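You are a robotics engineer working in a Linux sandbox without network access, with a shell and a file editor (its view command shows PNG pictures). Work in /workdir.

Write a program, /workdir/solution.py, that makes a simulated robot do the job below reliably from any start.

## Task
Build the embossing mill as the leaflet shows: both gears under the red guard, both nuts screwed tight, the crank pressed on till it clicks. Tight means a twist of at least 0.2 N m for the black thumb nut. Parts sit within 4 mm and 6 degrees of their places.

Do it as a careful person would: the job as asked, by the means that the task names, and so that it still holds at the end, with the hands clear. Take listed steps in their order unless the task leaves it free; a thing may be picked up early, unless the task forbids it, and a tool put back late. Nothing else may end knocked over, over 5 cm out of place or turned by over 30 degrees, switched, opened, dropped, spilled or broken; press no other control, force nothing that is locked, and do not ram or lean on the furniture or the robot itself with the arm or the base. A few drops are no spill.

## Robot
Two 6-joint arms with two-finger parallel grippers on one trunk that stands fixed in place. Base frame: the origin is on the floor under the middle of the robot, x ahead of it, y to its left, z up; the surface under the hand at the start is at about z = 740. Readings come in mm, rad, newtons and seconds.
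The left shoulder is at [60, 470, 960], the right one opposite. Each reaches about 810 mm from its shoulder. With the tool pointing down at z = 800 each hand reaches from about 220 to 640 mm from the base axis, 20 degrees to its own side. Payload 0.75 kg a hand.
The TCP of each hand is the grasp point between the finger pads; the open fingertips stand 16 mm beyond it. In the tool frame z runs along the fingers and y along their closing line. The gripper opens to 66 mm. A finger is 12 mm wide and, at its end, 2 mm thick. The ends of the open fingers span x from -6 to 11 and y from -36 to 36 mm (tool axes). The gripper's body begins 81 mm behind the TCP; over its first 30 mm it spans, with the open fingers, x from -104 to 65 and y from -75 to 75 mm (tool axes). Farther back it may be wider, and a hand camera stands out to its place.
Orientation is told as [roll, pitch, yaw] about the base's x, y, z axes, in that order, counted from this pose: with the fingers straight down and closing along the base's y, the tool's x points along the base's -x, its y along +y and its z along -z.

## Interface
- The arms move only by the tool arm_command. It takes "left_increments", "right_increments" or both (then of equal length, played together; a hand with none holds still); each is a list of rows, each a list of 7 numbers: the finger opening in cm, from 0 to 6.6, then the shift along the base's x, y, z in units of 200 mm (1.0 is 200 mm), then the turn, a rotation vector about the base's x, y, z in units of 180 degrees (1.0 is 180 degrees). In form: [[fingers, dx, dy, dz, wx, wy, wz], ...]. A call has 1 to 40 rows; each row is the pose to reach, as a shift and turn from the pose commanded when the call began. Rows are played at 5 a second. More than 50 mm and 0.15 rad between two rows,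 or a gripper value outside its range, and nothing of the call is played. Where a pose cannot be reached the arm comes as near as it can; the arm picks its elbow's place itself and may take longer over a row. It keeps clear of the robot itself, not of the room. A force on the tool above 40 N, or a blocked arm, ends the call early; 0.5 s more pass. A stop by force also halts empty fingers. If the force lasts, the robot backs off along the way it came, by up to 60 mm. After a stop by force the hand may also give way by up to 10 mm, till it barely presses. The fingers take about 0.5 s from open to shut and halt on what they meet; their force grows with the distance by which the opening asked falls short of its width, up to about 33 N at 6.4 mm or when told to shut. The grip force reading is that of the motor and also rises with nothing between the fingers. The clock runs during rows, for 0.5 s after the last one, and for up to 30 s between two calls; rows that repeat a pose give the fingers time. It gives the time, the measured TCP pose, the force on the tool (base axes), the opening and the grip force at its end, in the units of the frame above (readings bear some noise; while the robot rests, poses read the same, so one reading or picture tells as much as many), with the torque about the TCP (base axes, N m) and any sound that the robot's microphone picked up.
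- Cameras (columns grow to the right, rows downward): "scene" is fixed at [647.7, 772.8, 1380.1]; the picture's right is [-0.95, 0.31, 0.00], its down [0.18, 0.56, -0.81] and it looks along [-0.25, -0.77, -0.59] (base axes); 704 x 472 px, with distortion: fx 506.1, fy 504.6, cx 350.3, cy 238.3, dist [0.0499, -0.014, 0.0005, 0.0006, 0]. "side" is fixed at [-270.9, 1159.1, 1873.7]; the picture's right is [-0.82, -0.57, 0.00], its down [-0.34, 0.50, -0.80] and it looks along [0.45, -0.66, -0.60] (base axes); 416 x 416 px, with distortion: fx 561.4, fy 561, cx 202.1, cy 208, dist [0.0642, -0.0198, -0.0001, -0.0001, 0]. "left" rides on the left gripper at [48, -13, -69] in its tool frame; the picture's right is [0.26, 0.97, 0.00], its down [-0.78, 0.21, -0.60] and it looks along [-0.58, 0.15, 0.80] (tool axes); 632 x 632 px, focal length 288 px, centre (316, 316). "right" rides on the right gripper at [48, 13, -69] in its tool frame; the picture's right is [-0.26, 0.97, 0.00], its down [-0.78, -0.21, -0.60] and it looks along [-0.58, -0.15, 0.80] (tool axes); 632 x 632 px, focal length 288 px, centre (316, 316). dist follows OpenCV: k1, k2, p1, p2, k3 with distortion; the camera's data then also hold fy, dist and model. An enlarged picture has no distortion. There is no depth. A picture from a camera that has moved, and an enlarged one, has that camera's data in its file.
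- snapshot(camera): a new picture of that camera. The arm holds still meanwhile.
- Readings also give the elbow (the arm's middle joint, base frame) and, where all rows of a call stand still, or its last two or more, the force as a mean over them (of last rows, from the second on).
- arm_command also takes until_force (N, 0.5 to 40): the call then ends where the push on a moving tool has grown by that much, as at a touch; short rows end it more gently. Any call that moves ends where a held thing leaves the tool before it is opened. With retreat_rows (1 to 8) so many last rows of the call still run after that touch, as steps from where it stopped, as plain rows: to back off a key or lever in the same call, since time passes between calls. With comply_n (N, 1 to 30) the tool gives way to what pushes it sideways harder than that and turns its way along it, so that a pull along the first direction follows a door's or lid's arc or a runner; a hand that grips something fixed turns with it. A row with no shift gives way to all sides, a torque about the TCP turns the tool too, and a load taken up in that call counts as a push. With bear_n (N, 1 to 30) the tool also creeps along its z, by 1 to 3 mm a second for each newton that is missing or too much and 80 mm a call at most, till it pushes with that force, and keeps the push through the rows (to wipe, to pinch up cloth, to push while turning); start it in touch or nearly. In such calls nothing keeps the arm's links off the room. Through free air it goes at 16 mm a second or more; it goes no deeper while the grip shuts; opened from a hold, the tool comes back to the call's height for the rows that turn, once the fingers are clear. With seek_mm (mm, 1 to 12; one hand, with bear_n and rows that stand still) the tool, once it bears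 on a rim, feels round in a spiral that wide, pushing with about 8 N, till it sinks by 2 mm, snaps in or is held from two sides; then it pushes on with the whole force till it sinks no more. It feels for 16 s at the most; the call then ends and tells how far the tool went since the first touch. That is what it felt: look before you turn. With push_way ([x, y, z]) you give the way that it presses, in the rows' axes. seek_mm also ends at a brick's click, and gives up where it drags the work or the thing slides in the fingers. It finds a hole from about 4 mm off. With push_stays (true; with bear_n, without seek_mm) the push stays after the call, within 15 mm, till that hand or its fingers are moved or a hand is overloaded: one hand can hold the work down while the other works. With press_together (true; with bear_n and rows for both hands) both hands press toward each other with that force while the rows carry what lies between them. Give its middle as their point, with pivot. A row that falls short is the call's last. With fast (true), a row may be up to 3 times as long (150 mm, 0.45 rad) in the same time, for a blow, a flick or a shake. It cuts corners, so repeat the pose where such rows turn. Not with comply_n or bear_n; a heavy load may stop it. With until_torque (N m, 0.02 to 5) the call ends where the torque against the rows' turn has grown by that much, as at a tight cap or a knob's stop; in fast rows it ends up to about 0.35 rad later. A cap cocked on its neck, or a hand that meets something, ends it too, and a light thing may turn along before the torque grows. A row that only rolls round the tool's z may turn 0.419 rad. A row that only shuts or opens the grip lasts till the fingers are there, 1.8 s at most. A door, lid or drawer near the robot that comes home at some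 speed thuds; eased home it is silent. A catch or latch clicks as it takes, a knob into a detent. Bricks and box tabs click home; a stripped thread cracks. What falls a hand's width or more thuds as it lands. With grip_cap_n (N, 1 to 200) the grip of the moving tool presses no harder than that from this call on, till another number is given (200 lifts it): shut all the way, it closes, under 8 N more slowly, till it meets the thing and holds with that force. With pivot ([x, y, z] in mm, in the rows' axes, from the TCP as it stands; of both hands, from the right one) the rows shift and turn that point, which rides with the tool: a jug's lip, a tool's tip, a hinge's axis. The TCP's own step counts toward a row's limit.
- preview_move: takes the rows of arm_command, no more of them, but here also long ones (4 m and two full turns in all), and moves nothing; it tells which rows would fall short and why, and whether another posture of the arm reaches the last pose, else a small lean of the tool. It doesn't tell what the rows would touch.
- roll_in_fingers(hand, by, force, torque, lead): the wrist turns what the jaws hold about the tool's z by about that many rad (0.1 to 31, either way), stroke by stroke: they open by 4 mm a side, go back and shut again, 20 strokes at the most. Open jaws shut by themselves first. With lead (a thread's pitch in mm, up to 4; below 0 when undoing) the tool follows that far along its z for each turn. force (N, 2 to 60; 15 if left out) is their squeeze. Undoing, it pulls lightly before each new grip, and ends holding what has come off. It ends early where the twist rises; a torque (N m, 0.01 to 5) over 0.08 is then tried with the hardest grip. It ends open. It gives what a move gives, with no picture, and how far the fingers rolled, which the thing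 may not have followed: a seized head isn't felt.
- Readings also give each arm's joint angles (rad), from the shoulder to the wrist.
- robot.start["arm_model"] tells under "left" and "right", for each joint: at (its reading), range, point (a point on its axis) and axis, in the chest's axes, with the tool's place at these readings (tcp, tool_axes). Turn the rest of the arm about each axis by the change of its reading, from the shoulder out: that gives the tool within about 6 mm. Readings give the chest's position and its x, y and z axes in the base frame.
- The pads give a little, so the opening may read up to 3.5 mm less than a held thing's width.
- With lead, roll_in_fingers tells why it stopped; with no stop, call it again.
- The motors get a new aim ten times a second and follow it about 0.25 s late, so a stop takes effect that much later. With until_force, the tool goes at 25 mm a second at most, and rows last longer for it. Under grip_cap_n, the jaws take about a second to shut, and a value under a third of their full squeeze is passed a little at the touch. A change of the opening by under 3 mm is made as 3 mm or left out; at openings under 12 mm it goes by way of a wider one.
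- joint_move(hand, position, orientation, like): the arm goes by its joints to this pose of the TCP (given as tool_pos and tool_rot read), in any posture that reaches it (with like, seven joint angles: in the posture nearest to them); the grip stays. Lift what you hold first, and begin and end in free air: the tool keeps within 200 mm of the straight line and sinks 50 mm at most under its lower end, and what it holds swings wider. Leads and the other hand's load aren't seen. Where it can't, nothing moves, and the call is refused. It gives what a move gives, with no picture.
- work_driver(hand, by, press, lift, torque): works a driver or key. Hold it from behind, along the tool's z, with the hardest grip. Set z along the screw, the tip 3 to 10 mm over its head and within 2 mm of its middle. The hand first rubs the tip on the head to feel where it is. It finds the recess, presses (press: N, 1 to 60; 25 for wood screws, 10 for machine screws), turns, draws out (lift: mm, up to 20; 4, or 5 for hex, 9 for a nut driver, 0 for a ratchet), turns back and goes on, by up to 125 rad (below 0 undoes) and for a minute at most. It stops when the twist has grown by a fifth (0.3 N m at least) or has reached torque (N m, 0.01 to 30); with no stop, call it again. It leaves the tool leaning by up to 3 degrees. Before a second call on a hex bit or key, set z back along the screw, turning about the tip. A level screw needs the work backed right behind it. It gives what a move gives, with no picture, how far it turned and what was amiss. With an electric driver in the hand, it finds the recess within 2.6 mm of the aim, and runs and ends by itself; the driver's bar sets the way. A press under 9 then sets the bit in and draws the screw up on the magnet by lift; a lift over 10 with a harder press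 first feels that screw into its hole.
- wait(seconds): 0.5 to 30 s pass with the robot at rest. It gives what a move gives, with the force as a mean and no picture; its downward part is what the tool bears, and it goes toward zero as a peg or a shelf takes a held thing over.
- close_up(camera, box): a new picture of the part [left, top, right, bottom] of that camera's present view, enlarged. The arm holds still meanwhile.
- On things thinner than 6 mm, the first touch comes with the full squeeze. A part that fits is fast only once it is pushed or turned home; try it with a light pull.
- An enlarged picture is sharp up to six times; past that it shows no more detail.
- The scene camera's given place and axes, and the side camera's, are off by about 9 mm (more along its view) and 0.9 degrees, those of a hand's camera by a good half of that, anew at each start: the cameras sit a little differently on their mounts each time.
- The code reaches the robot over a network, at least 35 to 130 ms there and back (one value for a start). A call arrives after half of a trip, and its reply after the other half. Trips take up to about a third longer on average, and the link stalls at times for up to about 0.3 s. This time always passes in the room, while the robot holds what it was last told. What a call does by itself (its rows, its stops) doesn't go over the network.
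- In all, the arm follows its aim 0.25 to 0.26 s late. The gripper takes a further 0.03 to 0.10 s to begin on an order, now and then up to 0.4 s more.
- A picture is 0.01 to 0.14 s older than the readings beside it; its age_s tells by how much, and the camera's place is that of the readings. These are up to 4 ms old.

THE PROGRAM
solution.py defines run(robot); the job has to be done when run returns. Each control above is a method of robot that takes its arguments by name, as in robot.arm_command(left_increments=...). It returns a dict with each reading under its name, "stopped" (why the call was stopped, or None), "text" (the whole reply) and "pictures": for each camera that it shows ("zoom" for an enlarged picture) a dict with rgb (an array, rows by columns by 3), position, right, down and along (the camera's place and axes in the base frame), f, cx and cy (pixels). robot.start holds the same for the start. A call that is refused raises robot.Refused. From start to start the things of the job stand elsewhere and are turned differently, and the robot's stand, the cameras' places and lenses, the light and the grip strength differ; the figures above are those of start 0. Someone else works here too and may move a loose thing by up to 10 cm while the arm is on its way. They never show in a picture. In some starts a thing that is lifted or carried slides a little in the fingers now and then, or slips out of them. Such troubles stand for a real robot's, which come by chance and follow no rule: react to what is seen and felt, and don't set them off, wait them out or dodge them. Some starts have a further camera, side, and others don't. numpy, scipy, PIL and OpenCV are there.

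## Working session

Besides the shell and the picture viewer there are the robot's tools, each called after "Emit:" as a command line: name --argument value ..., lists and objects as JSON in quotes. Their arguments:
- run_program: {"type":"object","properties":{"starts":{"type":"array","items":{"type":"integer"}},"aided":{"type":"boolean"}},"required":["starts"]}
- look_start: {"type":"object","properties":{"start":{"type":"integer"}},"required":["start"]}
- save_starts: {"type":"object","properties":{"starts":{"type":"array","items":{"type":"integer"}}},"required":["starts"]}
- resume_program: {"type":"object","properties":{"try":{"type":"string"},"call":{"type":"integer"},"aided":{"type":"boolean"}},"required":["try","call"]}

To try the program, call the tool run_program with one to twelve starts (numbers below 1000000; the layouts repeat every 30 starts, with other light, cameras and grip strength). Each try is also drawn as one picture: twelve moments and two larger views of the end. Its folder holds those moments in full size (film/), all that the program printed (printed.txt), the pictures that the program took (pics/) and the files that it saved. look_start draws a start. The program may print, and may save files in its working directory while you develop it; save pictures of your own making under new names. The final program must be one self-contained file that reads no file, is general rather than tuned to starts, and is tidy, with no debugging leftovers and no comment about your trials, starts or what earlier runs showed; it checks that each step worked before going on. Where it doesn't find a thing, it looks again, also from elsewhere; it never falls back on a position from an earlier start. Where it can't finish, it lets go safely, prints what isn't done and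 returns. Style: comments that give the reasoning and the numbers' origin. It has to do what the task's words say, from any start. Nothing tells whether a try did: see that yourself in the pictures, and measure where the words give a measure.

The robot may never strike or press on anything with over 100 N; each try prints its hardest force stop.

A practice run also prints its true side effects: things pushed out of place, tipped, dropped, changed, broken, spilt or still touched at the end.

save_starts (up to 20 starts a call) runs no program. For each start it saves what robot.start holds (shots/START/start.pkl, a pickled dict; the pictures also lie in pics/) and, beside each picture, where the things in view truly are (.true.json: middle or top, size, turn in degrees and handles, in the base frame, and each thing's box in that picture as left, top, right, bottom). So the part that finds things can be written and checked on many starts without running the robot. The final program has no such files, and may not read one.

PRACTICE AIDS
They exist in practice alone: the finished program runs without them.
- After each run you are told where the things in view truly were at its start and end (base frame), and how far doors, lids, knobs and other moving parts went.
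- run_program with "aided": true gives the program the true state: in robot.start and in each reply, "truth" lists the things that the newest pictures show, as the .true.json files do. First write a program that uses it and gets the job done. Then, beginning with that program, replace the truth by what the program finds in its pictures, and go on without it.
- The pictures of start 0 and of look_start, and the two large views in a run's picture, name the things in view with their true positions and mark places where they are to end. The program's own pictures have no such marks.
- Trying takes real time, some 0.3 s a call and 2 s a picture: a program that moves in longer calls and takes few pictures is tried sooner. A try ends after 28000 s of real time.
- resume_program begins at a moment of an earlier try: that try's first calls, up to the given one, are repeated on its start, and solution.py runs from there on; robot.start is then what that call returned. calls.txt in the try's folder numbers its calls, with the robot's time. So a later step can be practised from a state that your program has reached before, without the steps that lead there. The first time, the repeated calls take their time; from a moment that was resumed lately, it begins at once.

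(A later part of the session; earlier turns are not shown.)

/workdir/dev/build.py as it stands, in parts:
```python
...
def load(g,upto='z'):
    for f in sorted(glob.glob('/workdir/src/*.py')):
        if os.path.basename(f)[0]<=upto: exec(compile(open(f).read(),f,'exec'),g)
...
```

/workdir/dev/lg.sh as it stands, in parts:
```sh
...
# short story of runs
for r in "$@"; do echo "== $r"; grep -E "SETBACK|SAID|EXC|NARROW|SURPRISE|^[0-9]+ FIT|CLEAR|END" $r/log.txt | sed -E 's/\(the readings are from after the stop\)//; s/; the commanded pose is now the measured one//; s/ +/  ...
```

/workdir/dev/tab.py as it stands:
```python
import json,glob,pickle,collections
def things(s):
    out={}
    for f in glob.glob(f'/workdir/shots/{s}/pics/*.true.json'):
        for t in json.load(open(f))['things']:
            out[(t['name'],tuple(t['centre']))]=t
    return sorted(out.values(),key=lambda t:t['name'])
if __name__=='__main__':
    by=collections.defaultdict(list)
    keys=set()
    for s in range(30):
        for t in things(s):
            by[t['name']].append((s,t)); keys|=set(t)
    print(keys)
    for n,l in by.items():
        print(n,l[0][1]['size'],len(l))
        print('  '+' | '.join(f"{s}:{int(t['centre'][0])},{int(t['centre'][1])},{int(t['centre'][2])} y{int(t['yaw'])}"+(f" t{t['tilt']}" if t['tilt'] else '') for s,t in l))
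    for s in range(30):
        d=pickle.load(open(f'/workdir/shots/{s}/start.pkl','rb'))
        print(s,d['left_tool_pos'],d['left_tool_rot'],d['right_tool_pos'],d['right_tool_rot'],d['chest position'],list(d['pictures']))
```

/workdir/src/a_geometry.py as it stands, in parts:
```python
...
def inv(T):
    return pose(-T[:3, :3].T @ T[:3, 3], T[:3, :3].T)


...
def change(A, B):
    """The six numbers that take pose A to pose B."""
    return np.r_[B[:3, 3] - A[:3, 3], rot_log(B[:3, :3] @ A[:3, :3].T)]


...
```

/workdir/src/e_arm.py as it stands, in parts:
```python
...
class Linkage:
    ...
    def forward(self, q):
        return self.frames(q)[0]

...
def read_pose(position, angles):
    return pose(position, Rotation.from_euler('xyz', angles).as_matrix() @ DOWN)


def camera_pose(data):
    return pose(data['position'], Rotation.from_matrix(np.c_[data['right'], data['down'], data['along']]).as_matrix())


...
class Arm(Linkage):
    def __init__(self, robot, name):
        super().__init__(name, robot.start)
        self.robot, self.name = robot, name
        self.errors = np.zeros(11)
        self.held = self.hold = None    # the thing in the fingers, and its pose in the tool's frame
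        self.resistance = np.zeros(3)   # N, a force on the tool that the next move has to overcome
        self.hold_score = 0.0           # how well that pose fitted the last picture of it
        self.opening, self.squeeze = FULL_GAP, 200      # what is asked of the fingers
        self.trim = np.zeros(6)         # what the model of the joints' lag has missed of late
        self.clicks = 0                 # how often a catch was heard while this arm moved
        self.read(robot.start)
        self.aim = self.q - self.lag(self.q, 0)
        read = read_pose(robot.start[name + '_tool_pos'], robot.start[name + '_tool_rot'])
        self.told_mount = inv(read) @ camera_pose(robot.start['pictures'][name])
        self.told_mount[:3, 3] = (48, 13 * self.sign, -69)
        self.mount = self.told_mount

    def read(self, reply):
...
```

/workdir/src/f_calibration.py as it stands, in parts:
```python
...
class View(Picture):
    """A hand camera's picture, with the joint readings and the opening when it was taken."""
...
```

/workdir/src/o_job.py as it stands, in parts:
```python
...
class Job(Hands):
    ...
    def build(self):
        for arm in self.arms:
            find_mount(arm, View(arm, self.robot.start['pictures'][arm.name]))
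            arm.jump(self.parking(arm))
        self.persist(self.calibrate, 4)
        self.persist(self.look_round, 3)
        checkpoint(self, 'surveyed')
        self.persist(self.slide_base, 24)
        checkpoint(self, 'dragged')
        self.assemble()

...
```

```bash
cd /workdir; cat dev/mont.py; python3 dev/mont.py 3 500 runs/029_start60/fit/{112,113,114,115,116,117}.jpg; awk '$1>=343 && $1<=512' runs/029_start60/log.txt | grep -v "^[0-9]* base\|settle\|travel\|local" | cut -c1-150
```

```text
import cv2,numpy as np,sys,glob
def mont(ims,cols,size,out='/tmp/a.png',labels=None):
    o=[]
    for k,i in enumerate(ims):
        if isinstance(i,str): lab=i.split('/')[-1][:-4]; i=cv2.imread(i)
        else: lab=str(k)
        if labels: lab=labels[k]
        s=size/max(i.shape[:2]); i=cv2.resize(i,None,fx=s,fy=s,interpolation=cv2.INTER_AREA)
        i=cv2.copyMakeBorder(i,0,size-i.shape[0],0,size-i.shape[1],0); cv2.putText(i,lab,(3,15),0,.5,(0,255,255),1); o.append(i)
    while len(o)%cols: o.append(np.zeros_like(o[0]))
    cv2.imwrite(out,np.vstack([np.hstack(o[k:k+cols]) for k in range(0,len(o),cols)]))
if __name__=='__main__': mont(sys.argv[3:],int(sys.argv[1]),int(sys.argv[2]))
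343 held 0.32 10 [-12.6   0.5  -4.1] [  1.1 -23.4   1.8] 15.7 #115
348 see spacer 0.65 293 [-2.7 -3.6 -0.8] [0.2 0.8 0.8] [329.2 445.7 753.8] #116
348 PLAN spacer 0.02 left True [-44.0   0.0  64.9] 
350 see spacer 0.67 264 [-0.1 -0.2 -0.3] [-0.5 -0.1 -0.0] [329.1 445.5 753.5] #117
352 see spacer 0.65 297 [-0.0  0.0  0.3] [ 0.2 -0.2 -0.2] [329.1 445.5 753.8] #118
354 gap 19.9 20.8 
356 held 0.7 3 [-0.8  0.1 -0.8] [ 0.6 -0.2 -0.0] 19.9 #119
358 held 0.62 3 [-0.7  0.1  2.7] [-0.5 -4.2 -0.2] 19.9 #120
359 room 0.02 3.78 
361 held 0.64 0 [-0.0  0.0  0.1] [ 0.0 -0.0  0.1] 19.9 #122
361   HOVER [-0.7  0.9  0.0] over entry 2.03 left 51.93 [ 0.1 -0.2 -0.0] [  6.7 -12.2   1.0] 
363 held 0.63 0 [ 0.0 -0.0 -0.0] [ 0.0 -0.0 -0.0] 19.9 #124
363   DOWN [ 0.5 -0.3  0.0] over entry -2.11 left 47.79 [ 0.1 -0.1 -0.3] [-1.1  2.1 -0.9] 
365 held 0.62 0 [-0.0  0.0  0.1] [-0.1  0.1 -0.1] 19.9 #126
365   HOVER [1.4 0.5 0.0] over entry 2.92 left 52.82 [-0.2 -0.1 -0.1] [ 5.1 -9.4  1.1] 
367 held 0.61 0 [ 0.0 -0.0 -0.1] [ 0.1 -0.1  0.0] 19.9 #128
367   HOVER [-0.2 -1.3  0.0] over entry 2.75 left 52.65 [-0.0  0.2  0.0] [ 2.1 -4.6 -1.0] 
369 held 0.63 0 [ 0.0 -0.0 -0.0] [-0.0  0.1  0.1] 19.9 #130
369   HOVER [-1.3 -0.6  0.0] over entry 1.5 left 51.4 [0.0 0.2 0.0] [ 3.2 -4.5 -2.5] 
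371 held 0.65 0 [-0.0 -0.0  0.0] [ 0.1 -0.1  0.0] 19.9 #132
371   DOWN [0.6 0.2 0.0] over entry -1.64 left 48.26 [ 0.3 -0.5 -0.4] [-3.0  5.7 -2.1] 
372     SAID arm_command the left tool went since the first touch: [1.9, 1.2, -28.9] | stopped in row 2 (left hand): it sank and bears again, or is he
374 held 0.61 0 [ 0.3 -0.2 -0.8] [0.7 0.5 0.0] 19.9 #134
374   FELT [-1.8  0.9  0.0] over entry -29.91 left 19.99 [-1.9  2.0  0.0] [ 2.3 -4.7 -2.3] 
376 held 0.65 0 [ 0.6 -0.2 -0.7] [0.4 0.7 0.1] 19.9 #136
376   LOWERED [-1.0  0.4  0.0] over entry -48.83 left 1.07 [-0.5 -0.2 -0.1] [-2.0  5.1 -2.5] 
380 see spacer 0.65 131 [-0.3 -0.4  0.0] [-0.6  2.4  0.6] [290.4  58.4 804.9] #139
380 SITS [ 0.4 -0.3  0.0] 2.51 
380 CHECKPOINT spacer 626.6 cpu 218 MB 344 
380 PLAN brass 0.15 right True [ 0.0  0.0 80.4] 
384 see brass 0.47 255 [0.5 1.3 1.0] [ 1.1  6.1 -1.1] [ 490.2 -274.8  768.3] #140
386 see brass 0.48 219 [-0.6 -1.5  0.7] [ 0.4 -2.1 -0.2] [ 489.6 -276.3  769.0] #141
388 gap 29.4 30.0 
390 held 0.49 3 [-1.2 -0.2  3.0] [-0.4  3.7  0.1] 29.4 #142
392 held 0.51 3 [-0.2  0.1 -0.8] [-0.2 -1.3 -0.1] 29.4 #143
393 room 0.1 11.87 
395 held 0.47 0 [ 0.6  0.1 -0.2] [-0.1 -0.9 -0.3] 29.4 #145
395   HOVER [ 1.3 -1.1  0.0] over entry 1.92 left 26.82 [-0.1  0.6  0.5] [ 3.2  8.3 -5.0] 
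397 held 0.45 0 [-0.0  0.0  0.3] [-0.2  0.0  0.0] 29.4 #147
397   HOVER [ 3.0 -0.7  0.0] over entry -1.15 left 23.75 [-0.4 -0.4 -0.2] [-0.2 -2.8 -7.8] 
399 held 0.47 0 [-0.1 -0.0 -0.2] [-0.1 -0.3  0.0] 29.4 #149
399   HOVER [ 1.5 -0.8  0.0] over entry 3.07 left 27.97 [-0.4  0.0  0.0] [-3.3 -9.7 -7.2] 
401 held 0.45 0 [0.0 0.0 0.1] [-0.1  0.1  0.0] 29.4 #151
401   HOVER [ 0.8 -0.8  0.0] over entry 0.05 left 24.95 [-0.0 -0.3 -0.0] [ 1.0  1.9 -7.0] 
403 held 0.47 0 [-0.0 -0.0 -0.1] [-0.0  0.1  0.0] 29.4 #153
403   HOVER [1.4 1.5 0.0] over entry 2.14 left 27.04 [-0.2 -0.3 -0.1] [ 3.8  5.1 -6.1] 
405 held 0.48 0 [ 0.3 -0.0 -0.7] [-0.2  0.2  0.0] 29.4 #155
405   DOWN [ 0.2 -1.5  0.0] over entry -6.61 left 18.29 [-0.2 -0.3  0.2] [-0.6 -1.9 -7.8] 
407 held 0.5 0 [-0.1  0.1 -0.1] [-0.3  1.3  0.4] 29.4 #157
407   LOWERED [-1.2 -0.7  0.0] over entry -24.22 left 0.68 [-0.3 -1.0 -0.5] [-3.4 -6.7 -6.2] 
411 see brass 0.52 225 [-0.6  0.8  2.0] [-0.2 -0.2 -0.5] [291.5  15.6 822.4] #160
411 SITS [-0.8 -0.6  2.0] 0.49 
411 CHECKPOINT brass 664.8 cpu 221 MB 344 
411 PLAN white 0.64 left True [44.0  0.0 89.4] 
415 see white 0.73 213 [-2.1  0.3  0.3] [-0.1 -0.4  0.3] [338.4 201.9 748.1] #161
417 see white 0.7 207 [-0.2  0.1  0.2] [ 0.2 -0.2 -0.2] [338.2 201.9 748.3] #162
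419 gap 19.9 20.8 
421 held 0.54 10 [-0.6  0.1 -0.8] [-0.0  0.1  0.1] 19.9 #163
423 held 0.64 3 [ 0.0 -0.0  0.1] [ 0.0  0.5 -0.0] 19.9 #164
424 room 0.09 3.27 
426 held 0.67 0 [-0.0  0.0  0.1] [-0.1 -0.1 -0.1] 19.9 #166
426   HOVER [-1.6  1.3  0.0] over entry 1.93 left 20.83 [0.4 0.1 0.1] [-2.6  9.1 -3.0] 
428 held 0.66 0 [ 0.0  0.0 -0.1] [ 0.0 -0.1  0.0] 19.9 #168
428   HOVER [-0.8 -0.9  0.0] over entry 2.65 left 21.55 [-0.1  0.3 -0.0] [ 0.4 -0.2 -1.6] 
430 held 0.66 0 [-0.0  0.0  0.0] [ 0.0 -0.0  0.0] 19.9 #170
430   DOWN [1.1 0.3 0.0] over entry -1.35 left 17.55 [ 0.3 -0.2 -0.4] [-2.2  4.0  0.1] 
432 held 0.67 0 [ 0.0 -0.0  0.0] [-0.1  0.1 -0.0] 19.9 #172
432   HOVER [-1.2  0.1  0.0] over entry 3.35 left 22.25 [-0.2  0.2 -0.0] [ 0.2  1.5 -1.9] 
434 held 0.67 0 [-0.0 -0.0  0.0] [ 0.1 -0.1 -0.0] 19.9 #174
434   HOVER [ 0.3 -1.5  0.0] over entry 3.12 left 22.02 [ 0.3  0.0 -0.1] [-2.2  6.2 -3.4] 
436 held 0.67 0 [ 0.0  0.0 -0.0] [-0.1  0.1 -0.0] 19.9 #176
436   HOVER [ 0.8 -0.7  0.0] over entry 4.46 left 23.36 [-0.2 -0.0 -0.2] [-4.8 13.7 -4.0] 
438 held 0.65 0 [-0.1  0.1  0.1] [-0.7  0.1  0.0] 19.9 #178
438   DOWN [-0.9  1.8  0.0] over entry -3.14 left 15.76 [ 0.2  0.7 -0.0] [ 2.3 -6.5  2.5] 
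440 held 0.64 0 [ 0.0  0.1 -0.2] [-0.8  0.2  0.2] 19.9 #180
440   LOWERED [-0.4  1.9  0.0] over entry -3.95 left 14.95 [ 0.1  0.5 -0.2] [-0.6 -1.1 11.5] 
442 held 0.67 0 [ 0.0  0.0 -0.1] [-0.2  0.3  0.1] 20.0 #182
442   LOWERED [-0.7  1.7  0.0] over entry -3.6 left 15.3 [ 0.0  0.1 -0.2] [-0.1 -5.0  9.5] 
444 held 0.66 0 [ 0.0  0.0 -0.0] [-0.0  0.4  0.1] 20.0 #184
444   LOWERED [-0.8  2.4  0.0] over entry -3.94 left 14.96 [ 0.1 -0.1 -0.2] [ 0.2 -4.6  8.4] 
444 FIT it sticks on its way in 
445 SETBACK it sticks on its way in  @fill>fit>insert>lower
448 held 0.68 3 [ 0.2 -0.2 -0.3] [ 0.1 -0.5 -0.3] 20.0 #186
453 see white 0.77 217 [-0.0 -1.4  0.1] [-0.0  1.1 -0.4] [292.1 236.8 748.6] #187
453 PLAN white 0.65 left True [44.0  0.0 89.4] 
455 see white 0.75 220 [ 0.0  0.1 -0.2] [ 0.0 -0.5  0.2] [292.1 236.9 748.4] #188
457 see white 0.73 208 [ 0.1  0.1 -0.1] [-0.1  0.3 -0.2] [292.2 237.0 748.3] #189
459 gap 19.9 20.8 
461 held 0.67 3 [ 1.6  0.1 -0.6] [-0.0 -0.3 -0.1] 19.9 #190
463 held 0.62 3 [ 0.2  0.0 -0.1] [0.1 0.7 0.3] 19.9 #191
464 room 0.09 3.7 
466 held 0.66 0 [-0.0 -0.0  0.0] [ 0.0 -0.0 -0.1] 19.9 #193
466   HOVER [-0.3 -0.1  0.0] over entry 3.27 left 22.17 [ 0.3 -0.5 -0.2] [-1.8  5.4 -2.8] 
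468 held 0.65 0 [-0.0  0.0 -0.0] [0.1 0.0 0.0] 19.9 #195
468   DOWN [-0.6 -0.7  0.0] over entry -1.7 left 17.2 [-0.2 -0.2 -0.1] [-2.0  6.8 -0.6] 
470 held 0.66 0 [-0.0  0.0  0.1] [-0.2 -0.1  0.0] 19.9 #197
470   HOVER [-0.3  0.5  0.0] over entry 1.92 left 20.82 [0.1 0.2 0.1] [ 1.5 -4.2 -1.4] 
472 held 0.65 0 [-0.0  0.0 -0.0] [-0.1 -0.0 -0.0] 19.9 #199
472   DOWN [ 0.5 -0.4  0.0] over entry -1.46 left 17.44 [-0.1 -0.2  0.1] [-0.8 -0.1 -0.7] 
473     SAID arm_command the left tool went since the first touch: [1.5, 2.0, -15.0] | stopped in row 2 (left hand): it sank and bears again, or is he
475 held 0.7 0 [ 0.0  0.1 -1.0] [-0.8  3.5  0.9] 20.0 #201
475   FELT [-0.8  2.6  0.0] over entry -15.46 left 3.44 [-3.1 -0.7 -0.2] [-0.1  0.6 -3.4] 
479 see white 0.71 136 [ 0.4 -0.1 -0.3] [-0.2 -0.1 -0.4] [293.8 -29.3 829.1] #204
479 SITS [ 0.2  0.4 -0.3] 0.42 
479 CHECKPOINT white 766.1 cpu 225 MB 344 
479 PLAN white 2.3 left True [-44.0   0.0  89.4] 
481 see white 0.78 166 [-2.2  1.2  0.4] [-0.6 -0.0  0.7] [632.9 160.4 754.5] #205
482 see nut 0.53 175 [-2.0  1.4 -0.4] [0.2 0.9 1.4] [580.7 160.0 755.2] #206
484 see white 0.81 161 [-0.3  0.4  0.3] [-0.1  0.1 -0.2] [632.6 160.8 754.8] #207
486 gap 19.7 20.8 
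488 held 0.67 3 [-0.6  0.2 -0.6] [-0.1 -0.1  0.0] 19.9 #208
490 held 0.6 3 [ 0.2 -0.1 -0.4] [ 0.4  0.7 -0.1] 19.9 #209
491 room 0.26 2.16 
493 held 0.62 0 [ 0.1 -0.0 -0.1] [ 0.2  0.0 -0.0] 19.9 #211
493   HOVER [2.3 0.8 0.0] over entry 4.93 left 23.83 [ 0.4  0.0 -0.2] [-0.9 -1.0 -1.3] 
495 held 0.66 0 [-0.0  0.0  0.0] [-0.1 -0.1  0.1] 19.9 #213
495   HOVER [1.3 0.2 0.0] over entry 2.87 left 21.77 [-0.2 -0.3 -0.4] [ 3.7 -4.9 -0.3] 
497 held 0.63 0 [ 0.0 -0.0 -0.1] [ 0.0  0.1 -0.0] 19.9 #215
497   HOVER [ 0.4 -0.5  0.0] over entry 4.32 left 23.22 [-0.1 -0.1  0.0] [ 0.6 -0.4 -1.3] 
499 held 0.64 0 [-0.1  0.0  0.1] [-0.1 -0.0 -0.0] 19.9 #217
499   DOWN [-0.4 -0.5  0.0] over entry -2.17 left 16.73 [ 0.3 -0.2 -0.0] [-6.9  9.9 -1.5] 
501 held 0.64 0 [ 0.0 -0.0 -0.0] [ 0.1 -0.1  0.0] 19.9 #219
501   HOVER [0.7 1.8 0.0] over entry 5.26 left 24.16 [ 0.1 -0.2 -0.1] [ 0.3  0.1 -1.2] 
503 held 0.62 0 [ 0.0 -0.0 -0.1] [-0.1  0.1  0.0] 19.9 #221
503   HOVER [-0.0 -1.1  0.0] over entry 1.17 left 20.07 [ 0.0  0.2 -0.1] [-5.2  5.6 -3.4] 
505 held 0.62 0 [-0.1  0.0  0.2] [ 0.1 -0.1 -0.1] 19.9 #223
505   DOWN [-0.8  0.6  0.0] over entry -2.29 left 16.61 [ 0.1 -0.2  0.2] [-4.6  5.2 -2.4] 
506     SAID arm_command the left tool went since the first touch: [-0.9, 1.2, -9.0] | stopped in row 2 (left hand): it sank and bears again, or is he
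508 held 0.7 0 [-0.1 -0.1 -0.2] [ 0.5 -0.5 -0.4] 19.9 #225
508   FELT [-2.0  0.1  0.0] over entry -11.48 left 7.42 [-0.5  0.1 -0.2] [ 5.7 -8.6 -0.3] 
512 see white 0.74 141 [-0.6  0.1  0.2] [ 0.0  0.1 -0.0] [290.3  58.9 829.6] #228
512 SITS [-0.2 -0.6  0.2] 0.09 
512 CHECKPOINT white 815.5 cpu 227 MB 344 
512 PLAN plate 0.14 right True [  0.0   0.0 103.3] 
```

View /tmp/a.png

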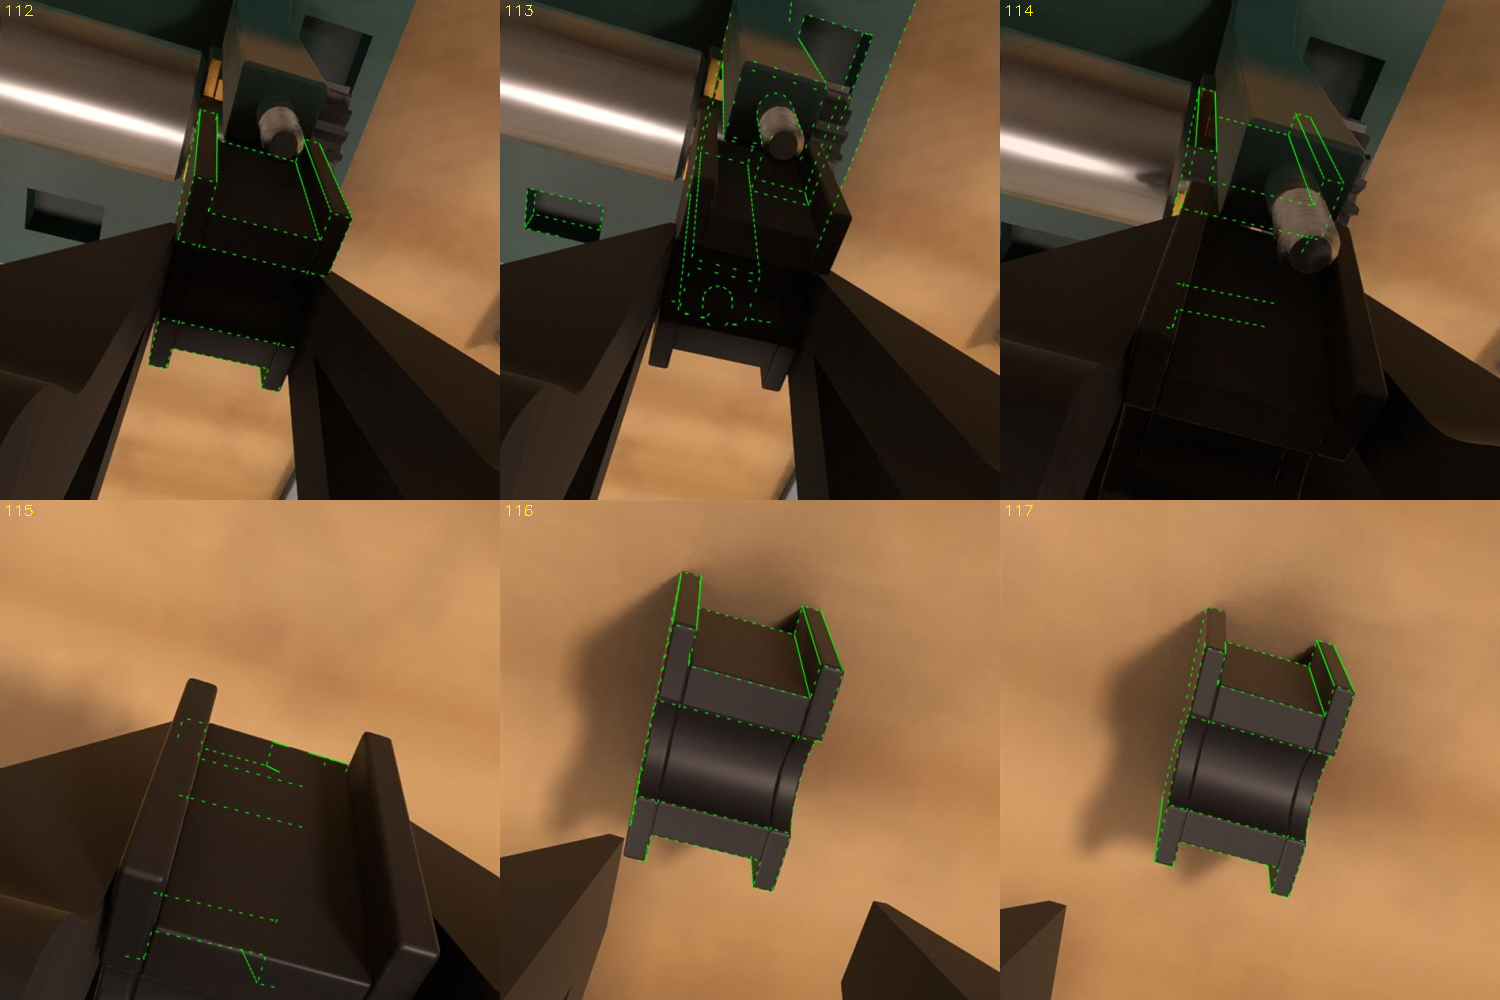

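```bash
cd /workdir; python3 dev/mont.py 2 750 runs/029_start60/fit/{097,098,184,185}.jpg; head -c 1500 runs/029_start60/calls.txt; grep -n '"c": 314\|"c": 444' runs/029_start60/views.txt | cut -c1-400; sed -n '310,316p' runs/029_start60/calls.txt | cut -c1-400; ls runs/029_start60 | grep -v ck_
```

```text
1 1.4 s joint_move
2 3.0 s joint_move
3 3.7 s joint_move
4 6.3 s arm_command
5 6.4 s snapshot
6 6.6 s close_up
7 10.9 s arm_command
8 11.0 s close_up
9 14.1 s arm_command
10 14.2 s close_up
11 18.7 s arm_command
12 18.8 s close_up
13 21.5 s arm_command
14 22.2 s joint_move
15 24.4 s arm_command
16 24.5 s close_up
17 27.7 s arm_command
18 27.8 s close_up
19 32.4 s arm_command
20 32.5 s close_up
21 37.1 s arm_command
22 37.2 s snapshot
23 37.5 s close_up
24 37.5 s close_up
25 37.6 s close_up
26 37.7 s close_up
27 37.8 s close_up
28 37.9 s close_up
29 39.7 s arm_command
30 39.8 s snapshot
31 40.1 s close_up
32 40.2 s close_up
33 40.3 s close_up
34 40.4 s close_up
35 40.5 s close_up
36 73.8 s arm_command
37 74.0 s snapshot
38 74.3 s close_up
39 74.4 s close_up
40 74.5 s close_up
41 74.5 s close_up
42 74.6 s close_up
43 74.7 s close_up
44 74.8 s close_up
45 74.9 s close_up
46 75.0 s close_up
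47 75.0 s close_up
48 107.0 s arm_command
49 107.1 s snapshot
50 107.3 s close_up
51 107.4 s close_up
52 107.5 s close_up
53 107.5 s close_up
54 107.6 s close_up
55 107.7 s close_up
56 107.8 s close_up
57 107.9 s close_up
58 135.0 s arm_command
59 135.8 s joint_move
60 138.3 s arm_command
61 138.4 s snapshot
62 138.7 s close_up
63 138.8 s close_up
64 138.8 s close_up
65 138.9 s close_up
66 139.0 s close_up
67 160.6 s arm_command
68 160.6 s snapshot
69 160.9 s close_up
70 161.0 s close_up
71 161.0 s close_up
72 161.1 s close_up
73 161.2 s close_up
74 161.3 s close_up
75 161.4 s close_up
76 161.180:{"c": 314, "arm": "left", "q": [1.2391105747827496, 0.808249317181202, 1.1233977884703954, -0.2891230679843235, 1.0999327506193914, 1.2980654551667927], "gap": 20.0, "f": 588.0, "centre": [303.3, 399.1], "errors": [-0.030495759012399388, -0.004324126894896961, 0.004313171367220138, 0.06673575246483839, 0.054762019429271426, 0.02940617777228159, 5.18644571154625, 1.8233928100049561, 2.040499552
238:{"c": 444, "arm": "left", "q": [1.2451992498114195, 0.7335577809776133, 1.1427027414723425, -0.2944182112794298, 1.1186130134432601, 1.297918192887606], "gap": 20.0, "f": 759.5, "centre": [291.8, 451.1], "errors": [-0.031073390467317778, -0.003743120365624763, 0.003266209762263803, 0.06779137345042285, 0.055535225190336934, 0.029742367310063453, 5.0658370909411925, 1.9525202304221965, 2.109521
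310 528.1 s close_up
311 530.8 s arm_command
312 530.8 s close_up
313 533.9 s arm_command
314 534.0 s close_up
315 535.2 s arm_command
316 537.2 s arm_command
calls.txt
film
film.png
fit
log.txt
pics
printed.txt
solution.py
start.pkl
views.txt
```

View /tmp/a.png

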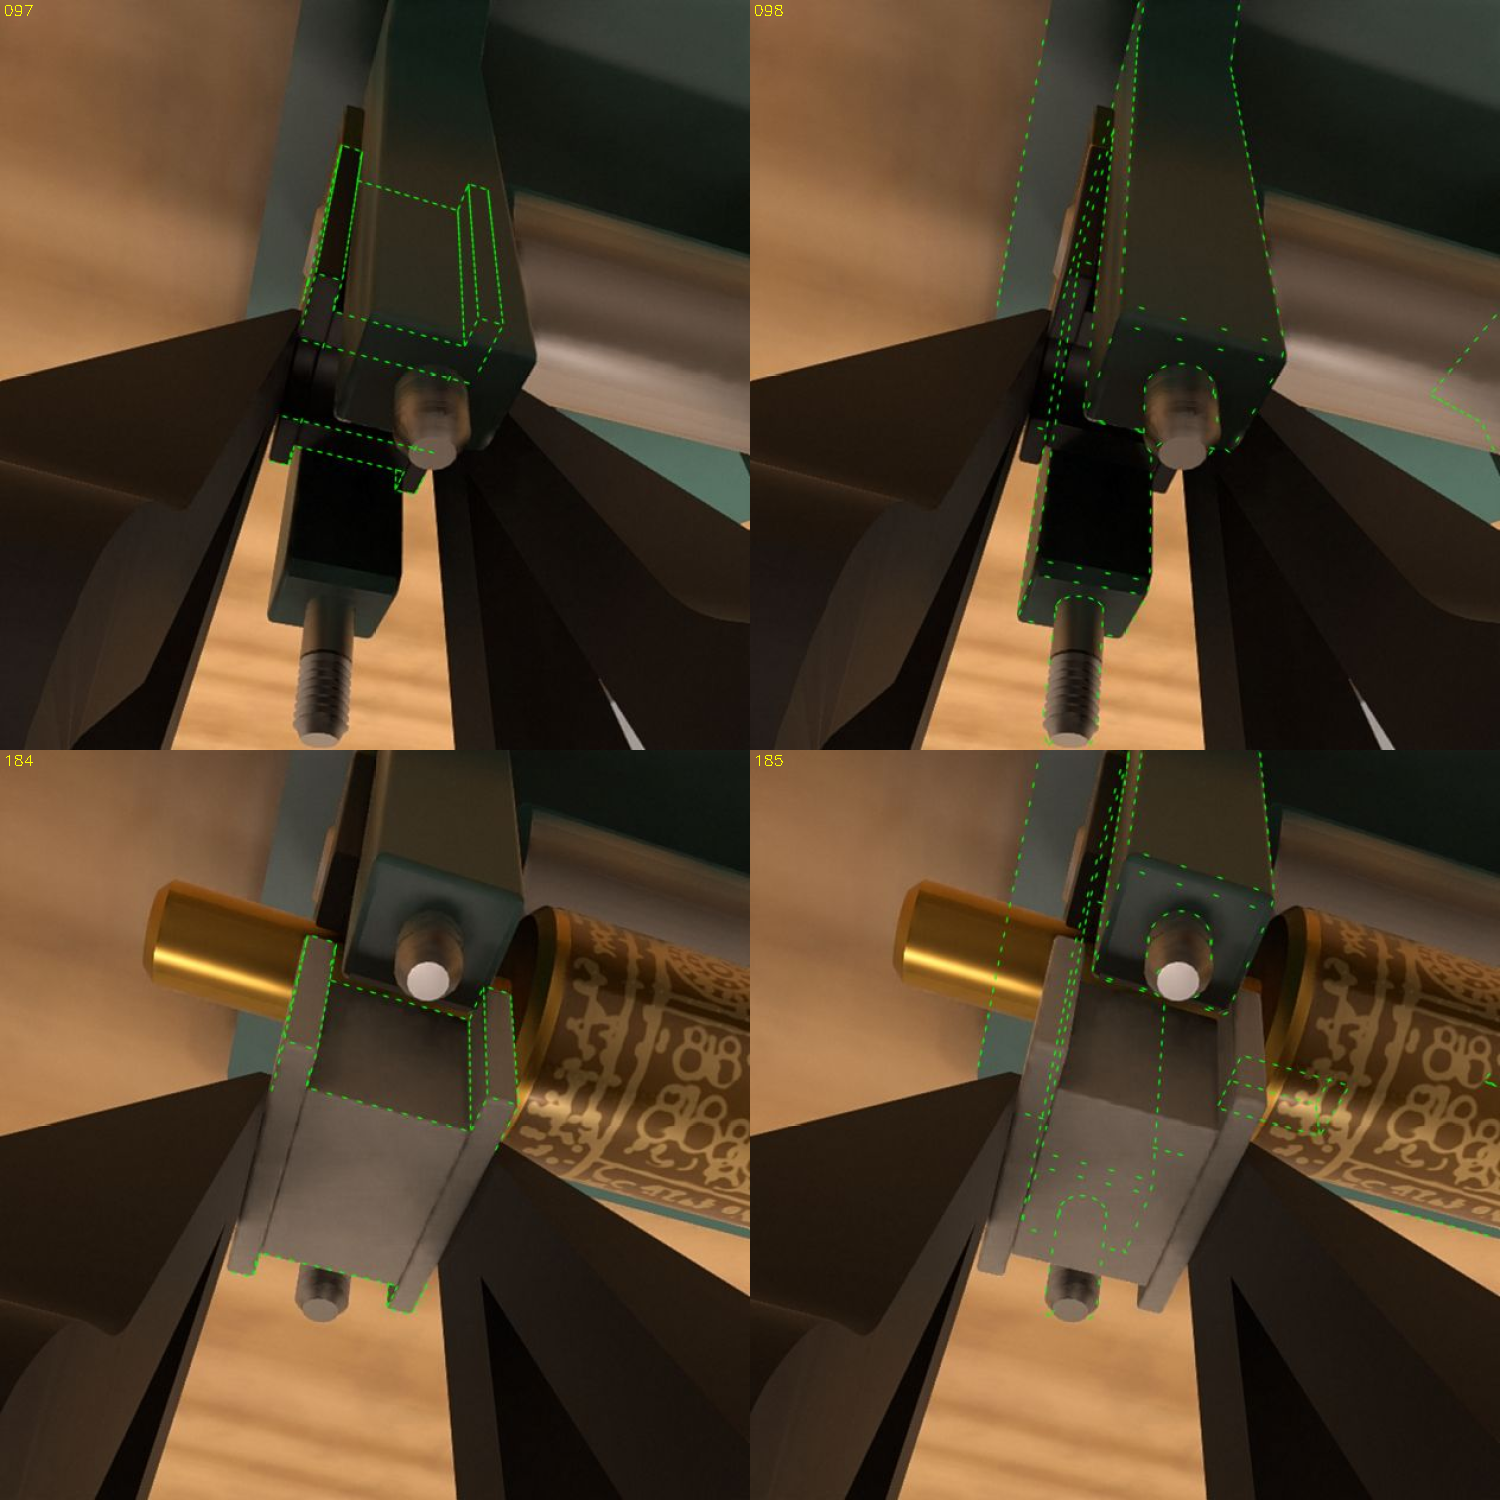

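```bash
cd /workdir; ls runs/029_start60/pics | sed -n '1,6p;200,204p'; cat runs/029_start60/pics/$(ls runs/029_start60/pics | grep json | sed -n 100p); echo; cat dev/lib.py dev/build.py; cat shots/0/pics/*scene.true.json 2>/dev/null | head -c 1500 || ls shots/0
```

```text
000_left.json
000_left.png
000_right.json
000_right.png
000_scene.json
000_scene.png
1064_zoom.png
1065_zoom.json
1065_zoom.png
1066_zoom.json
1066_zoom.png
{"position": [314.5, 89.3, 1007.2], "right": [0.9907, -0.1306, 0.0376], "down": [-0.1124, -0.6327, 0.7662], "along": [-0.0763, -0.7634, -0.6414], "f": 555.7, "cx": 346.8, "cy": 608.9, "age_s": 0.027}
import os
os.environ['OPENBLAS_NUM_THREADS']='1'
import sys,json,pickle,glob,time
sys.path.insert(0,'/workdir/dev')
import build; build.load(globals())
from mont import mont
from tab import things
np.set_printoptions(suppress=True,linewidth=200,precision=2)
def loadpic(f):
    j=json.load(open(f[:-4]+'.json')); p=Picture(cv2.imread(f)[:,:,::-1].copy(),j['f'],j['cx'],j['cy'])
    p.C=pose(j['position'],Rotation.from_matrix(np.c_[j['right'],j['down'],j['along']]).as_matrix()); p.name=f
    return p
def draw(p,items,up=1,img=None):
    img=cv2.resize(np.ascontiguousarray(p.rgb[:,:,::-1]),None,fx=up,fy=up) if img is None else img
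    for it in items:
        shape,T=it[:2]; bl=it[2] if len(it)>2 else (); col=it[3] if len(it)>3 else (0,255,0)
        _,_,uv,n=outline(shape,T,p,bl)
        for a,b in zip((uv+.5)*up-.5,n):
            t=np.array([b[1],-b[0]])*1.5*up
            cv2.line(img,tuple(np.round((a-t)*16).astype(int)),tuple(np.round((a+t)*16).astype(int)),col,1,cv2.LINE_AA,4)
    return img
import glob,os,sys
def source(upto='z'):
    return '\n\n'.join(open(f).read() for f in sorted(glob.glob('/workdir/src/*.py')) if os.path.basename(f)[0]<=upto)
def load(g,upto='z'):
    for f in sorted(glob.glob('/workdir/src/*.py')):
        if os.path.basename(f)[0]<=upto: exec(compile(open(f).read(),f,'exec'),g)
if __name__=='__main__':
    s=source()
    if len(sys.argv)>1: s+='\n\n'+open(sys.argv[1]).read()
    open('/workdir/solution.py','w').write(s); compile(s,'solution.py','exec')
{"time_s": 0.0, "things": [{"name": "mill base", "centre": [494.0, 2.0, 798.0], "size": [148.0, 144.0, 116.0], "yaw": -119.0, "tilt": 0, "foot_top_z": [740.0, 856.0], "box": [267, 202, 356, 297]}, {"name": "bronze bearing", "centre": [295.0, 151.0, 747.0], "size": [21.0, 30.0, 14.0], "yaw": -53.0, "tilt": 0, "foot_top_z": [740.0, 754.0], "box": [431, 282, 449, 301]}, {"name": "bronze bearing", "centre": [556.0, 299.0, 755.0], "size": [21.0, 30.0, 14.0], "yaw": 61.0, "tilt": 0, "foot_top_z": [748.0, 762.0], "box": [311, 379, 330, 394]}, {"name": "black spacer bearing", "centre": [460.0, 300.0, 763.0], "size": [21.0, 30.0, 31.0], "yaw": -48.0, "tilt": 0, "foot_top_z": [748.0, 779.0], "box": [374, 354, 395, 387]}, {"name": "black spacer bearing", "centre": [553.0, 247.0, 763.0], "size": [21.0, 30.0, 31.0], "yaw": 152.0, "tilt": 0, "foot_top_z": [748.0, 779.0], "box": [306, 344, 325, 374]}, {"name": "white top bearing", "centre":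 [343.0, 201.0, 749.0], "size": [21.0, 30.0, 18.0], "yaw": -89.0, "tilt": 0, "foot_top_z": [740.0, 758.0], "box": [416, 306, 438, 325]}, {"name": "white top bearing", "centre": [636.0, 158.0, 757.0], "size": [21.0, 30.0, 18.0], "yaw": -129.0, "tilt": 0, "foot_top_z": [748.0, 766.0], "box": [241, 324, 264, 344]}, {"name": "plain steel roller", "centre": [427.0, -254.0, 769.0], "size": [30.0, 30.0, 122.0], "yaw": 165.0, "tilt": 90, "foot_top_z": [752.0, 786.0], "box": [305, 173, 321, 207]}, {"name": "engraved brass roller", "centre": [489.0, -280.0, 769.0],
```

```bash
cd /workdir; for s in 62 63 70; do echo == $s; grep -E "PLAN|DOWN|FELT|LOWERED|SITS|FIT" runs/029_start$s/log.txt | awk '/PLAN nut/{exit} {print}' | grep -v "PLAN steel\|PLAN brass" | sed -E 's/ +/ /g; s/over entry//' | cut -c1-62 | paste - - ; done
```

```text
== 62
233 PLAN bronze 0.72 left True [44.0 0.0 42.4] 	249 DOWN [-0.3 1.3 0.0]  -5.26 left 58.64 [-0.1 0.5 0.5] [-3.7
251 LOWERED [0.6 0.7 0.0]  -64.77 left -0.87 [-0.1 -1.7 -0.5] 	255 SITS [ 0.7 -0.5 -2.1] 1.27 
255 PLAN bronze 0.79 left True [-44.0 0.0 42.4] 	271 DOWN [0.0 0.9 0.0]  -3.15 left 60.75 [ 0.4 -0.7 0.3] [ 1.4
273 LOWERED [-0.0 1.0 0.0]  -64.89 left -0.99 [-1.8 -0.4 0.1] 	277 SITS [-0.6 0.0 1.0] 0.74 
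320 DOWN [ 0.3 -0.1 0.0]  -5.53 left 50.37 [-0.3 -0.2 -0.1] [ 	322 LOWERED [0.6 0.7 0.0]  -36.5 left 19.4 [-0.1 -0.2 -0.3] [-
324 LOWERED [-0.6 -0.4 0.0]  -57.19 left -1.29 [ 0.2 0.5 -0.1]	328 SITS [-0.8 -0.3 1.0] 1.01 
328 PLAN spacer 0.66 left True [44.0 0.0 64.9] 	345 DOWN [-0.7 0.3 0.0]  -4.08 left 45.82 [ 0.0 -0.1 0.1] [ 1.
347 LOWERED [0.2 0.6 0.0]  -50.63 left -0.73 [-1.4 -0.1 0.0] [	351 SITS [-0.1 -0.4 1.4] 0.69 
351 PLAN spacer 0.05 left True [-44.0 0.0 64.9] 	373 DOWN [0.4 1.3 0.0]  -3.3 left 46.6 [ 0.2 -0.1 0.1] [-1.7 2
375 LOWERED [0.1 1.3 0.0]  -48.86 left 1.04 [ 0.3 -0.5 -0.2] [	379 SITS [-0.6 0.2 0.1] 0.63 
400 DOWN [0.2 1.0 0.0]  -5.76 left 19.14 [-0.3 -0.0 -0.1] [ 4.	402 LOWERED [ 0.4 -0.8 0.0]  -25.87 left -0.97 [-0.1 0.1 0.3] 
406 SITS [-0.6 -0.2 1.5] 0.29 	406 PLAN white 0.96 left True [44.0 0.0 89.4] 
425 DOWN [-0.3 0.6 0.0]  -3.29 left 15.61 [ 0.3 -0.0 -0.2] [ 1	427 LOWERED [0.8 1.9 0.0]  -12.78 left 6.12 [ 0.2 -0.4 0.1] [-
431 SITS [-0.3 0.6 -0.8] 1.15 	431 PLAN white 0.62 left True [-44.0 0.0 89.4] 
447 DOWN [0.2 0.9 0.0]  -3.27 left 15.63 [ 1.2 -0.2 0.1] [-0.3	449 LOWERED [0.5 1.4 0.0]  -11.51 left 7.39 [-0.0 -0.0 0.0] [-
453 SITS [-0.1 0.2 -0.2] 0.75 	453 PLAN plate 0.07 right True [ 0.0 0.0 103.3] 
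471 DOWN [-0.5 -0.8 0.0]  -7.58 left 8.92 [ 0.0 -0.2 -0.1] [ 1	473 LOWERED [-0.3 -0.8 0.0]  -17.52 left -1.02 [ 0.1 -0.2 0.1]
477 SITS [-0.5 0.5 -0.2] 0.29 	
== 63
204 PLAN bronze 0.2 left True [44.0 0.0 42.4] 	221 DOWN [-2.3 1.5 0.0]  -6.75 left 57.15 [0.6 0.4 0.2] [-1.9 
223 LOWERED [-1.6 1.0 0.0]  -63.74 left 0.16 [-0.0 0.2 -0.7] [	227 SITS [ 0.0 0.7 -0.8] 0.44 
227 PLAN bronze 1.06 left True [-44.0 0.0 42.4] 	245 DOWN [-0.8 1.4 0.0]  -2.94 left 60.96 [ 0.1 -0.0 0.1] [-1.
247 LOWERED [-1.2 2.2 0.0]  -63.29 left 0.61 [ 2.1 1.6 -0.8] [	251 SITS [0.0 0.6 0.6] 0.77 
269 DOWN [ 0.1 -0.7 0.0]  -5.48 left 50.42 [-0.2 -0.2 -0.0] [-	271 LOWERED [ 0.5 -0.1 0.0]  -36.77 left 19.13 [-0.1 -0.1 0.0]
273 LOWERED [-0.4 -0.7 0.0]  -56.04 left -0.14 [-0.2 -0.7 -0.8	277 SITS [-1.0 -0.7 1.5] 0.48 
277 PLAN spacer 0.14 left True [44.0 0.0 64.9] 	294 DOWN [-0.4 0.2 0.0]  -2.54 left 47.36 [0.2 0.0 0.0] [0.4 0
296 LOWERED [-1.8 1.7 0.0]  -49.31 left 0.59 [-1.1 -0.1 -0.4] 	300 SITS [-0.0 0.1 -0.9] 1.22 
300 PLAN spacer 0.11 left True [-44.0 0.0 64.9] 	315 DOWN [-0.1 0.8 0.0]  -2.02 left 47.88 [ 0.6 0.3 -0.1] [-1.
319 DOWN [ 1.5 -0.6 0.0]  -1.2 left 48.7 [ 0.3 0.3 -0.2] [-2.1	322 FELT [-1.3 0.1 0.0]  -3.59 left 46.31 [ 0.7 0.0 -0.3] [ 3.
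324 LOWERED [-1.5 0.1 0.0]  -50.08 left -0.18 [-4.1 0.3 -0.2] 	328 SITS [0.6 0.6 0.4] 2.04 
345 DOWN [0.6 0.6 0.0]  -7.65 left 17.25 [-0.2 0.4 -0.7] [ 3.7	347 LOWERED [-1.1 -0.3 0.0]  -26.05 left -1.15 [ 0.1 -0.6 -0.1
351 SITS [-0.2 -0.0 2.5] 2.71 	351 PLAN white 0.29 left True [44.0 0.0 89.4] 
372 DOWN [-0.3 -0.5 0.0]  -1.92 left 16.98 [ 0.2 0.3 -0.1] [-0	376 DOWN [-0.3 -0.5 0.0]  -2.37 left 16.53 [ 0.2 0.4 -0.1] [ 0
379 FELT [-1.3 0.7 0.0]  -19.62 left -0.72 [-0.9 -0.0 -0.3] [ 	383 SITS [-0.0 0.7 -0.9] 0.3 
383 PLAN white 0.63 left True [-44.0 0.0 89.4] 	399 DOWN [-0.3 1.0 0.0]  -2.46 left 16.44 [ 0.1 0.3 -0.2] [ 2.
403 DOWN [-0.9 0.1 0.0]  -2.75 left 16.15 [ 0.7 0.1 -0.1] [-0.	405 LOWERED [-0.4 0.6 0.0]  -3.53 left 15.37 [-0.2 1.7 0.0] [-
407 LOWERED [-0.5 1.5 0.0]  -2.96 left 15.94 [-1.3 0.9 0.1] [-	409 LOWERED [-2.0 1.8 0.0]  -16.59 left 2.31 [-0.8 0.2 -0.3] [
413 SITS [-0.4 0.2 -0.3] 0.6 	413 PLAN plate 0.15 right True [ 0.0 0.0 103.3] 
430 DOWN [-0.4 2.4 0.0]  -2.39 left 14.11 [ 0.3 0.1 -0.1] [ 2.	436 DOWN [-0.4 -0.3 0.0]  -3.47 left 13.03 [-0.0 -0.2 0.1] [ -
438 LOWERED [-1.4 0.4 0.0]  -2.88 left 13.62 [0.1 0.1 0.0] [ 0	440 LOWERED [-0.8 -0.1 0.0]  -3.62 left 12.88 [0.2 0.0 0.1] [-
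442 LOWERED [-1.3 0.1 0.0]  -3.8 left 12.7 [ 0.1 -0.1 0.0] [ -	442 FIT it sticks on its way in 
== 70
213 PLAN bronze 0.9 left True [44.0 0.0 42.4] 	228 DOWN [1.1 1.3 0.0]  -3.01 left 60.89 [ 0.3 -0.1 -0.2] [ 0.
230 LOWERED [1.2 2.1 0.0]  -62.47 left 1.43 [ 0.3 -0.4 -0.2] [	234 SITS [-0.4 1.7 -2.2] 0.68 
234 PLAN bronze 1.68 left True [-44.0 0.0 42.4] 	250 DOWN [0.8 0.9 0.0]  -2.39 left 61.51 [ 0.5 -0.2 0.0] [ 2.5
256 DOWN [0.7 0.5 0.0]  -3.1 left 60.8 [0.6 0.2 0.4] [-0.2 -0.	258 LOWERED [1.3 0.6 0.0]  -63.64 left 0.26 [-0.3 -0.3 0.3] [ 
262 SITS [-0.2 1.0 -1.6] 0.9 	283 DOWN [-0.0 -0.2 0.0]  -6.84 left 49.06 [-0.0 -0.0 0.0] [ 2
285 LOWERED [1.0 0.4 0.0]  -37.49 left 18.41 [-0.2 -1.4 -0.0] 	287 LOWERED [-0.1 0.8 0.0]  -56.0 left -0.1 [ 0.0 -0.6 -0.0] [
291 SITS [-1.1 -0.1 2.4] 0.67 	291 PLAN spacer 0.6 left True [44.0 0.0 64.9] 
310 DOWN [-0.1 1.6 0.0]  -2.81 left 47.09 [ 0.2 -0.1 0.1] [-2.	312 LOWERED [1.7 0.6 0.0]  -50.19 left -0.29 [-1.6 -0.2 0.3] [
316 SITS [ 0.1 -0.6 0.6] 0.3 	316 PLAN spacer 3.66 left False [310.0 190.0 755.5] 
334 PLAN spacer 1.84 right True [-44.0 0.0 64.9] 	353 DOWN [-1.5 0.2 0.0]  -3.39 left 46.51 [0.3 0.2 0.4] [ 0.0 
355 LOWERED [-0.6 4.1 0.0]  -52.05 left -2.15 [-0.1 -0.1 0.5] 	359 SITS [ 0.2 0.7 -0.1] 0.39 
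377 DOWN [-0.1 -1.3 0.0]  -3.29 left 21.61 [-0.2 0.6 0.1] [-5.	379 LOWERED [-0.2 0.7 0.0]  -26.46 left -1.56 [-0.2 -1.0 -0.0]
383 SITS [-1.5 0.4 1.1] 0.38 	383 PLAN white 0.91 left True [44.0 0.0 89.4] 
401 DOWN [0.9 1.8 0.0]  -5.76 left 13.14 [ 0.6 -0.1 -0.2] [-3.	403 LOWERED [1.4 0.7 0.0]  -11.16 left 7.74 [ 0.3 -0.2 -0.3] [
407 SITS [-0.2 0.4 0.0] 0.32 	407 PLAN white 0.62 left True [-44.0 0.0 89.4] 
422 DOWN [ 1.5 -0.1 0.0]  -2.69 left 16.21 [-0.0 -1.0 0.1] [-2	424 LOWERED [1.0 0.4 0.0]  -14.25 left 4.65 [-0.1 0.8 0.1] [ 1
428 SITS [-0.1 0.4 0.2] 0.85 	428 PLAN plate 1.27 right True [ 0.0 0.0 103.3] 
446 DOWN [ 0.8 -0.2 0.0]  -6.05 left 10.45 [0.1 0.1 0.0] [-2.3	448 LOWERED [-0.1 -0.3 0.0]  -18.09 left -1.59 [0.2 0.0 0.1] [
452 SITS [-0.1 -0.4 -0.4] 0.14 	
```

```bash
cd /workdir; cat > /tmp/t.py <<'E'
exec(open('/workdir/dev/lib.py').read())
class R: pass
for s in (60,62,63,70):
    r=R(); r.start=pickle.load(open(f'runs/029_start{s}/start.pkl','rb'))
    for n in ('left','right'):
        a=Arm(r,n); read=read_pose(r.start[n+'_tool_pos'],r.start[n+'_tool_rot'])
        v=View(a,r.start['pictures'][n])
        V=[json.loads(l) for l in open(f'runs/029_start{s}/views.txt')]; m=np.array([x for x in V if x['arm']==n][-1]['mount'])
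        print(s,n,(inv(read)@camera_pose(r.start['pictures'][n]))[:3,3],'fk-read',change(read,a.forward(a.q))*[1,1,1,1e3,1e3,1e3],'view-q',(v.q-a.q)*1e3,'mount',change(a.told_mount,m)*[1,1,1,57,57,57])
E
python3 /tmp/t.py; python3 - <<'E'
import pickle
s=pickle.load(open('/workdir/runs/029_start60/start.pkl','rb'))
print({k:(v if k!='rgb' else v.shape) for k,v in s['pictures']['left'].items()}); print(s['left_tool_pos'],s['left_tool_rot'],s['left_joint angles'])
E
```

```text
60 left [ 48.42 -14.38 -68.9 ] fk-read [-0.01 -0.14 -0.06  1.42 -0.34 -1.17] view-q [ 2.22  1.32 -1.73  1.33 -0.29  3.25] mount [-3.07 -0.16  1.33 -0.41  0.09 -0.18]
60 right [ 47.33  12.23 -70.22] fk-read [-0.2  -0.34 -0.38 -1.13  0.5   1.95] view-q [-2.28 -0.51 -4.61  0.29  3.92 -0.35] mount [ 3.99 -2.26 -5.88  0.17 -0.26 -0.24]
62 left [ 48.84 -12.08 -68.67] fk-read [-0.05  0.12 -0.09 -1.01  1.97 -2.2 ] view-q [ 1.74 -4.22  6.62 -2.19 -2.52  3.7 ] mount [ 1.4  -0.81 -6.89 -0.31 -0.14 -0.14]
62 right [ 47.83  12.2  -70.25] fk-read [ 0.06 -0.5  -0.39 -1.    1.66 -0.02] view-q [-0.38 -1.65 -3.3  -0.64  3.11 -0.41] mount [-9.96 -3.48  4.77 -0.24 -0.45 -0.47]
63 left [ 48.09 -14.51 -68.72] fk-read [ 0.03  0.24 -0.53  1.26 -0.01  0.04] view-q [ 2.36  3.76 -6.28  0.83  1.54  2.25] mount [ 0.12  1.88 -0.42 -0.49 -0.4  -0.41]
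63 right [ 47.57  12.5  -70.26] fk-read [-0.19 -0.24 -0.11  0.31  1.22  1.03] view-q [-1.06  0.49 -5.21 -1.13  4.17 -0.06] mount [-2.54  3.6   2.8  -0.48  0.11  0.22]
70 left [ 47.99 -10.94 -68.4 ] fk-read [-0.47 -0.18 -0.15 -1.81  0.97 -0.75] view-q [-3.29 -4.27  7.56 -1.93 -2.49 -2.35] mount [-8.57  1.85  6.39  0.15 -0.73  0.4 ]
70 right [ 47.86  12.46 -70.17] fk-read [-0.31 -0.06  0.37  0.72  0.97  1.94] view-q [-0.94 -0.55 -1.92 -1.2   2.43  1.1 ] mount [ 0.09 -4.25  6.12 -0.02 -0.88  0.44]
{'position': array([ 325.1,  175.1, 1076.2]), 'right': array([-0.2567,  0.9664,  0.0112]), 'down': array([0.7812, 0.2006, 0.5912]), 'along': array([ 0.5691,  0.1606, -0.8065]), 'f': 288.4, 'cx': 316.0, 'cy': 316.0, 'age_s': 0.045, 'rgb': (632, 632, 3)}
[372.9, 190.1, 1007.0] [0.009, 0.009, 0.0] [0.731, 0.223, 0.0, 1.457, -0.002, 1.475, 0.73]
```

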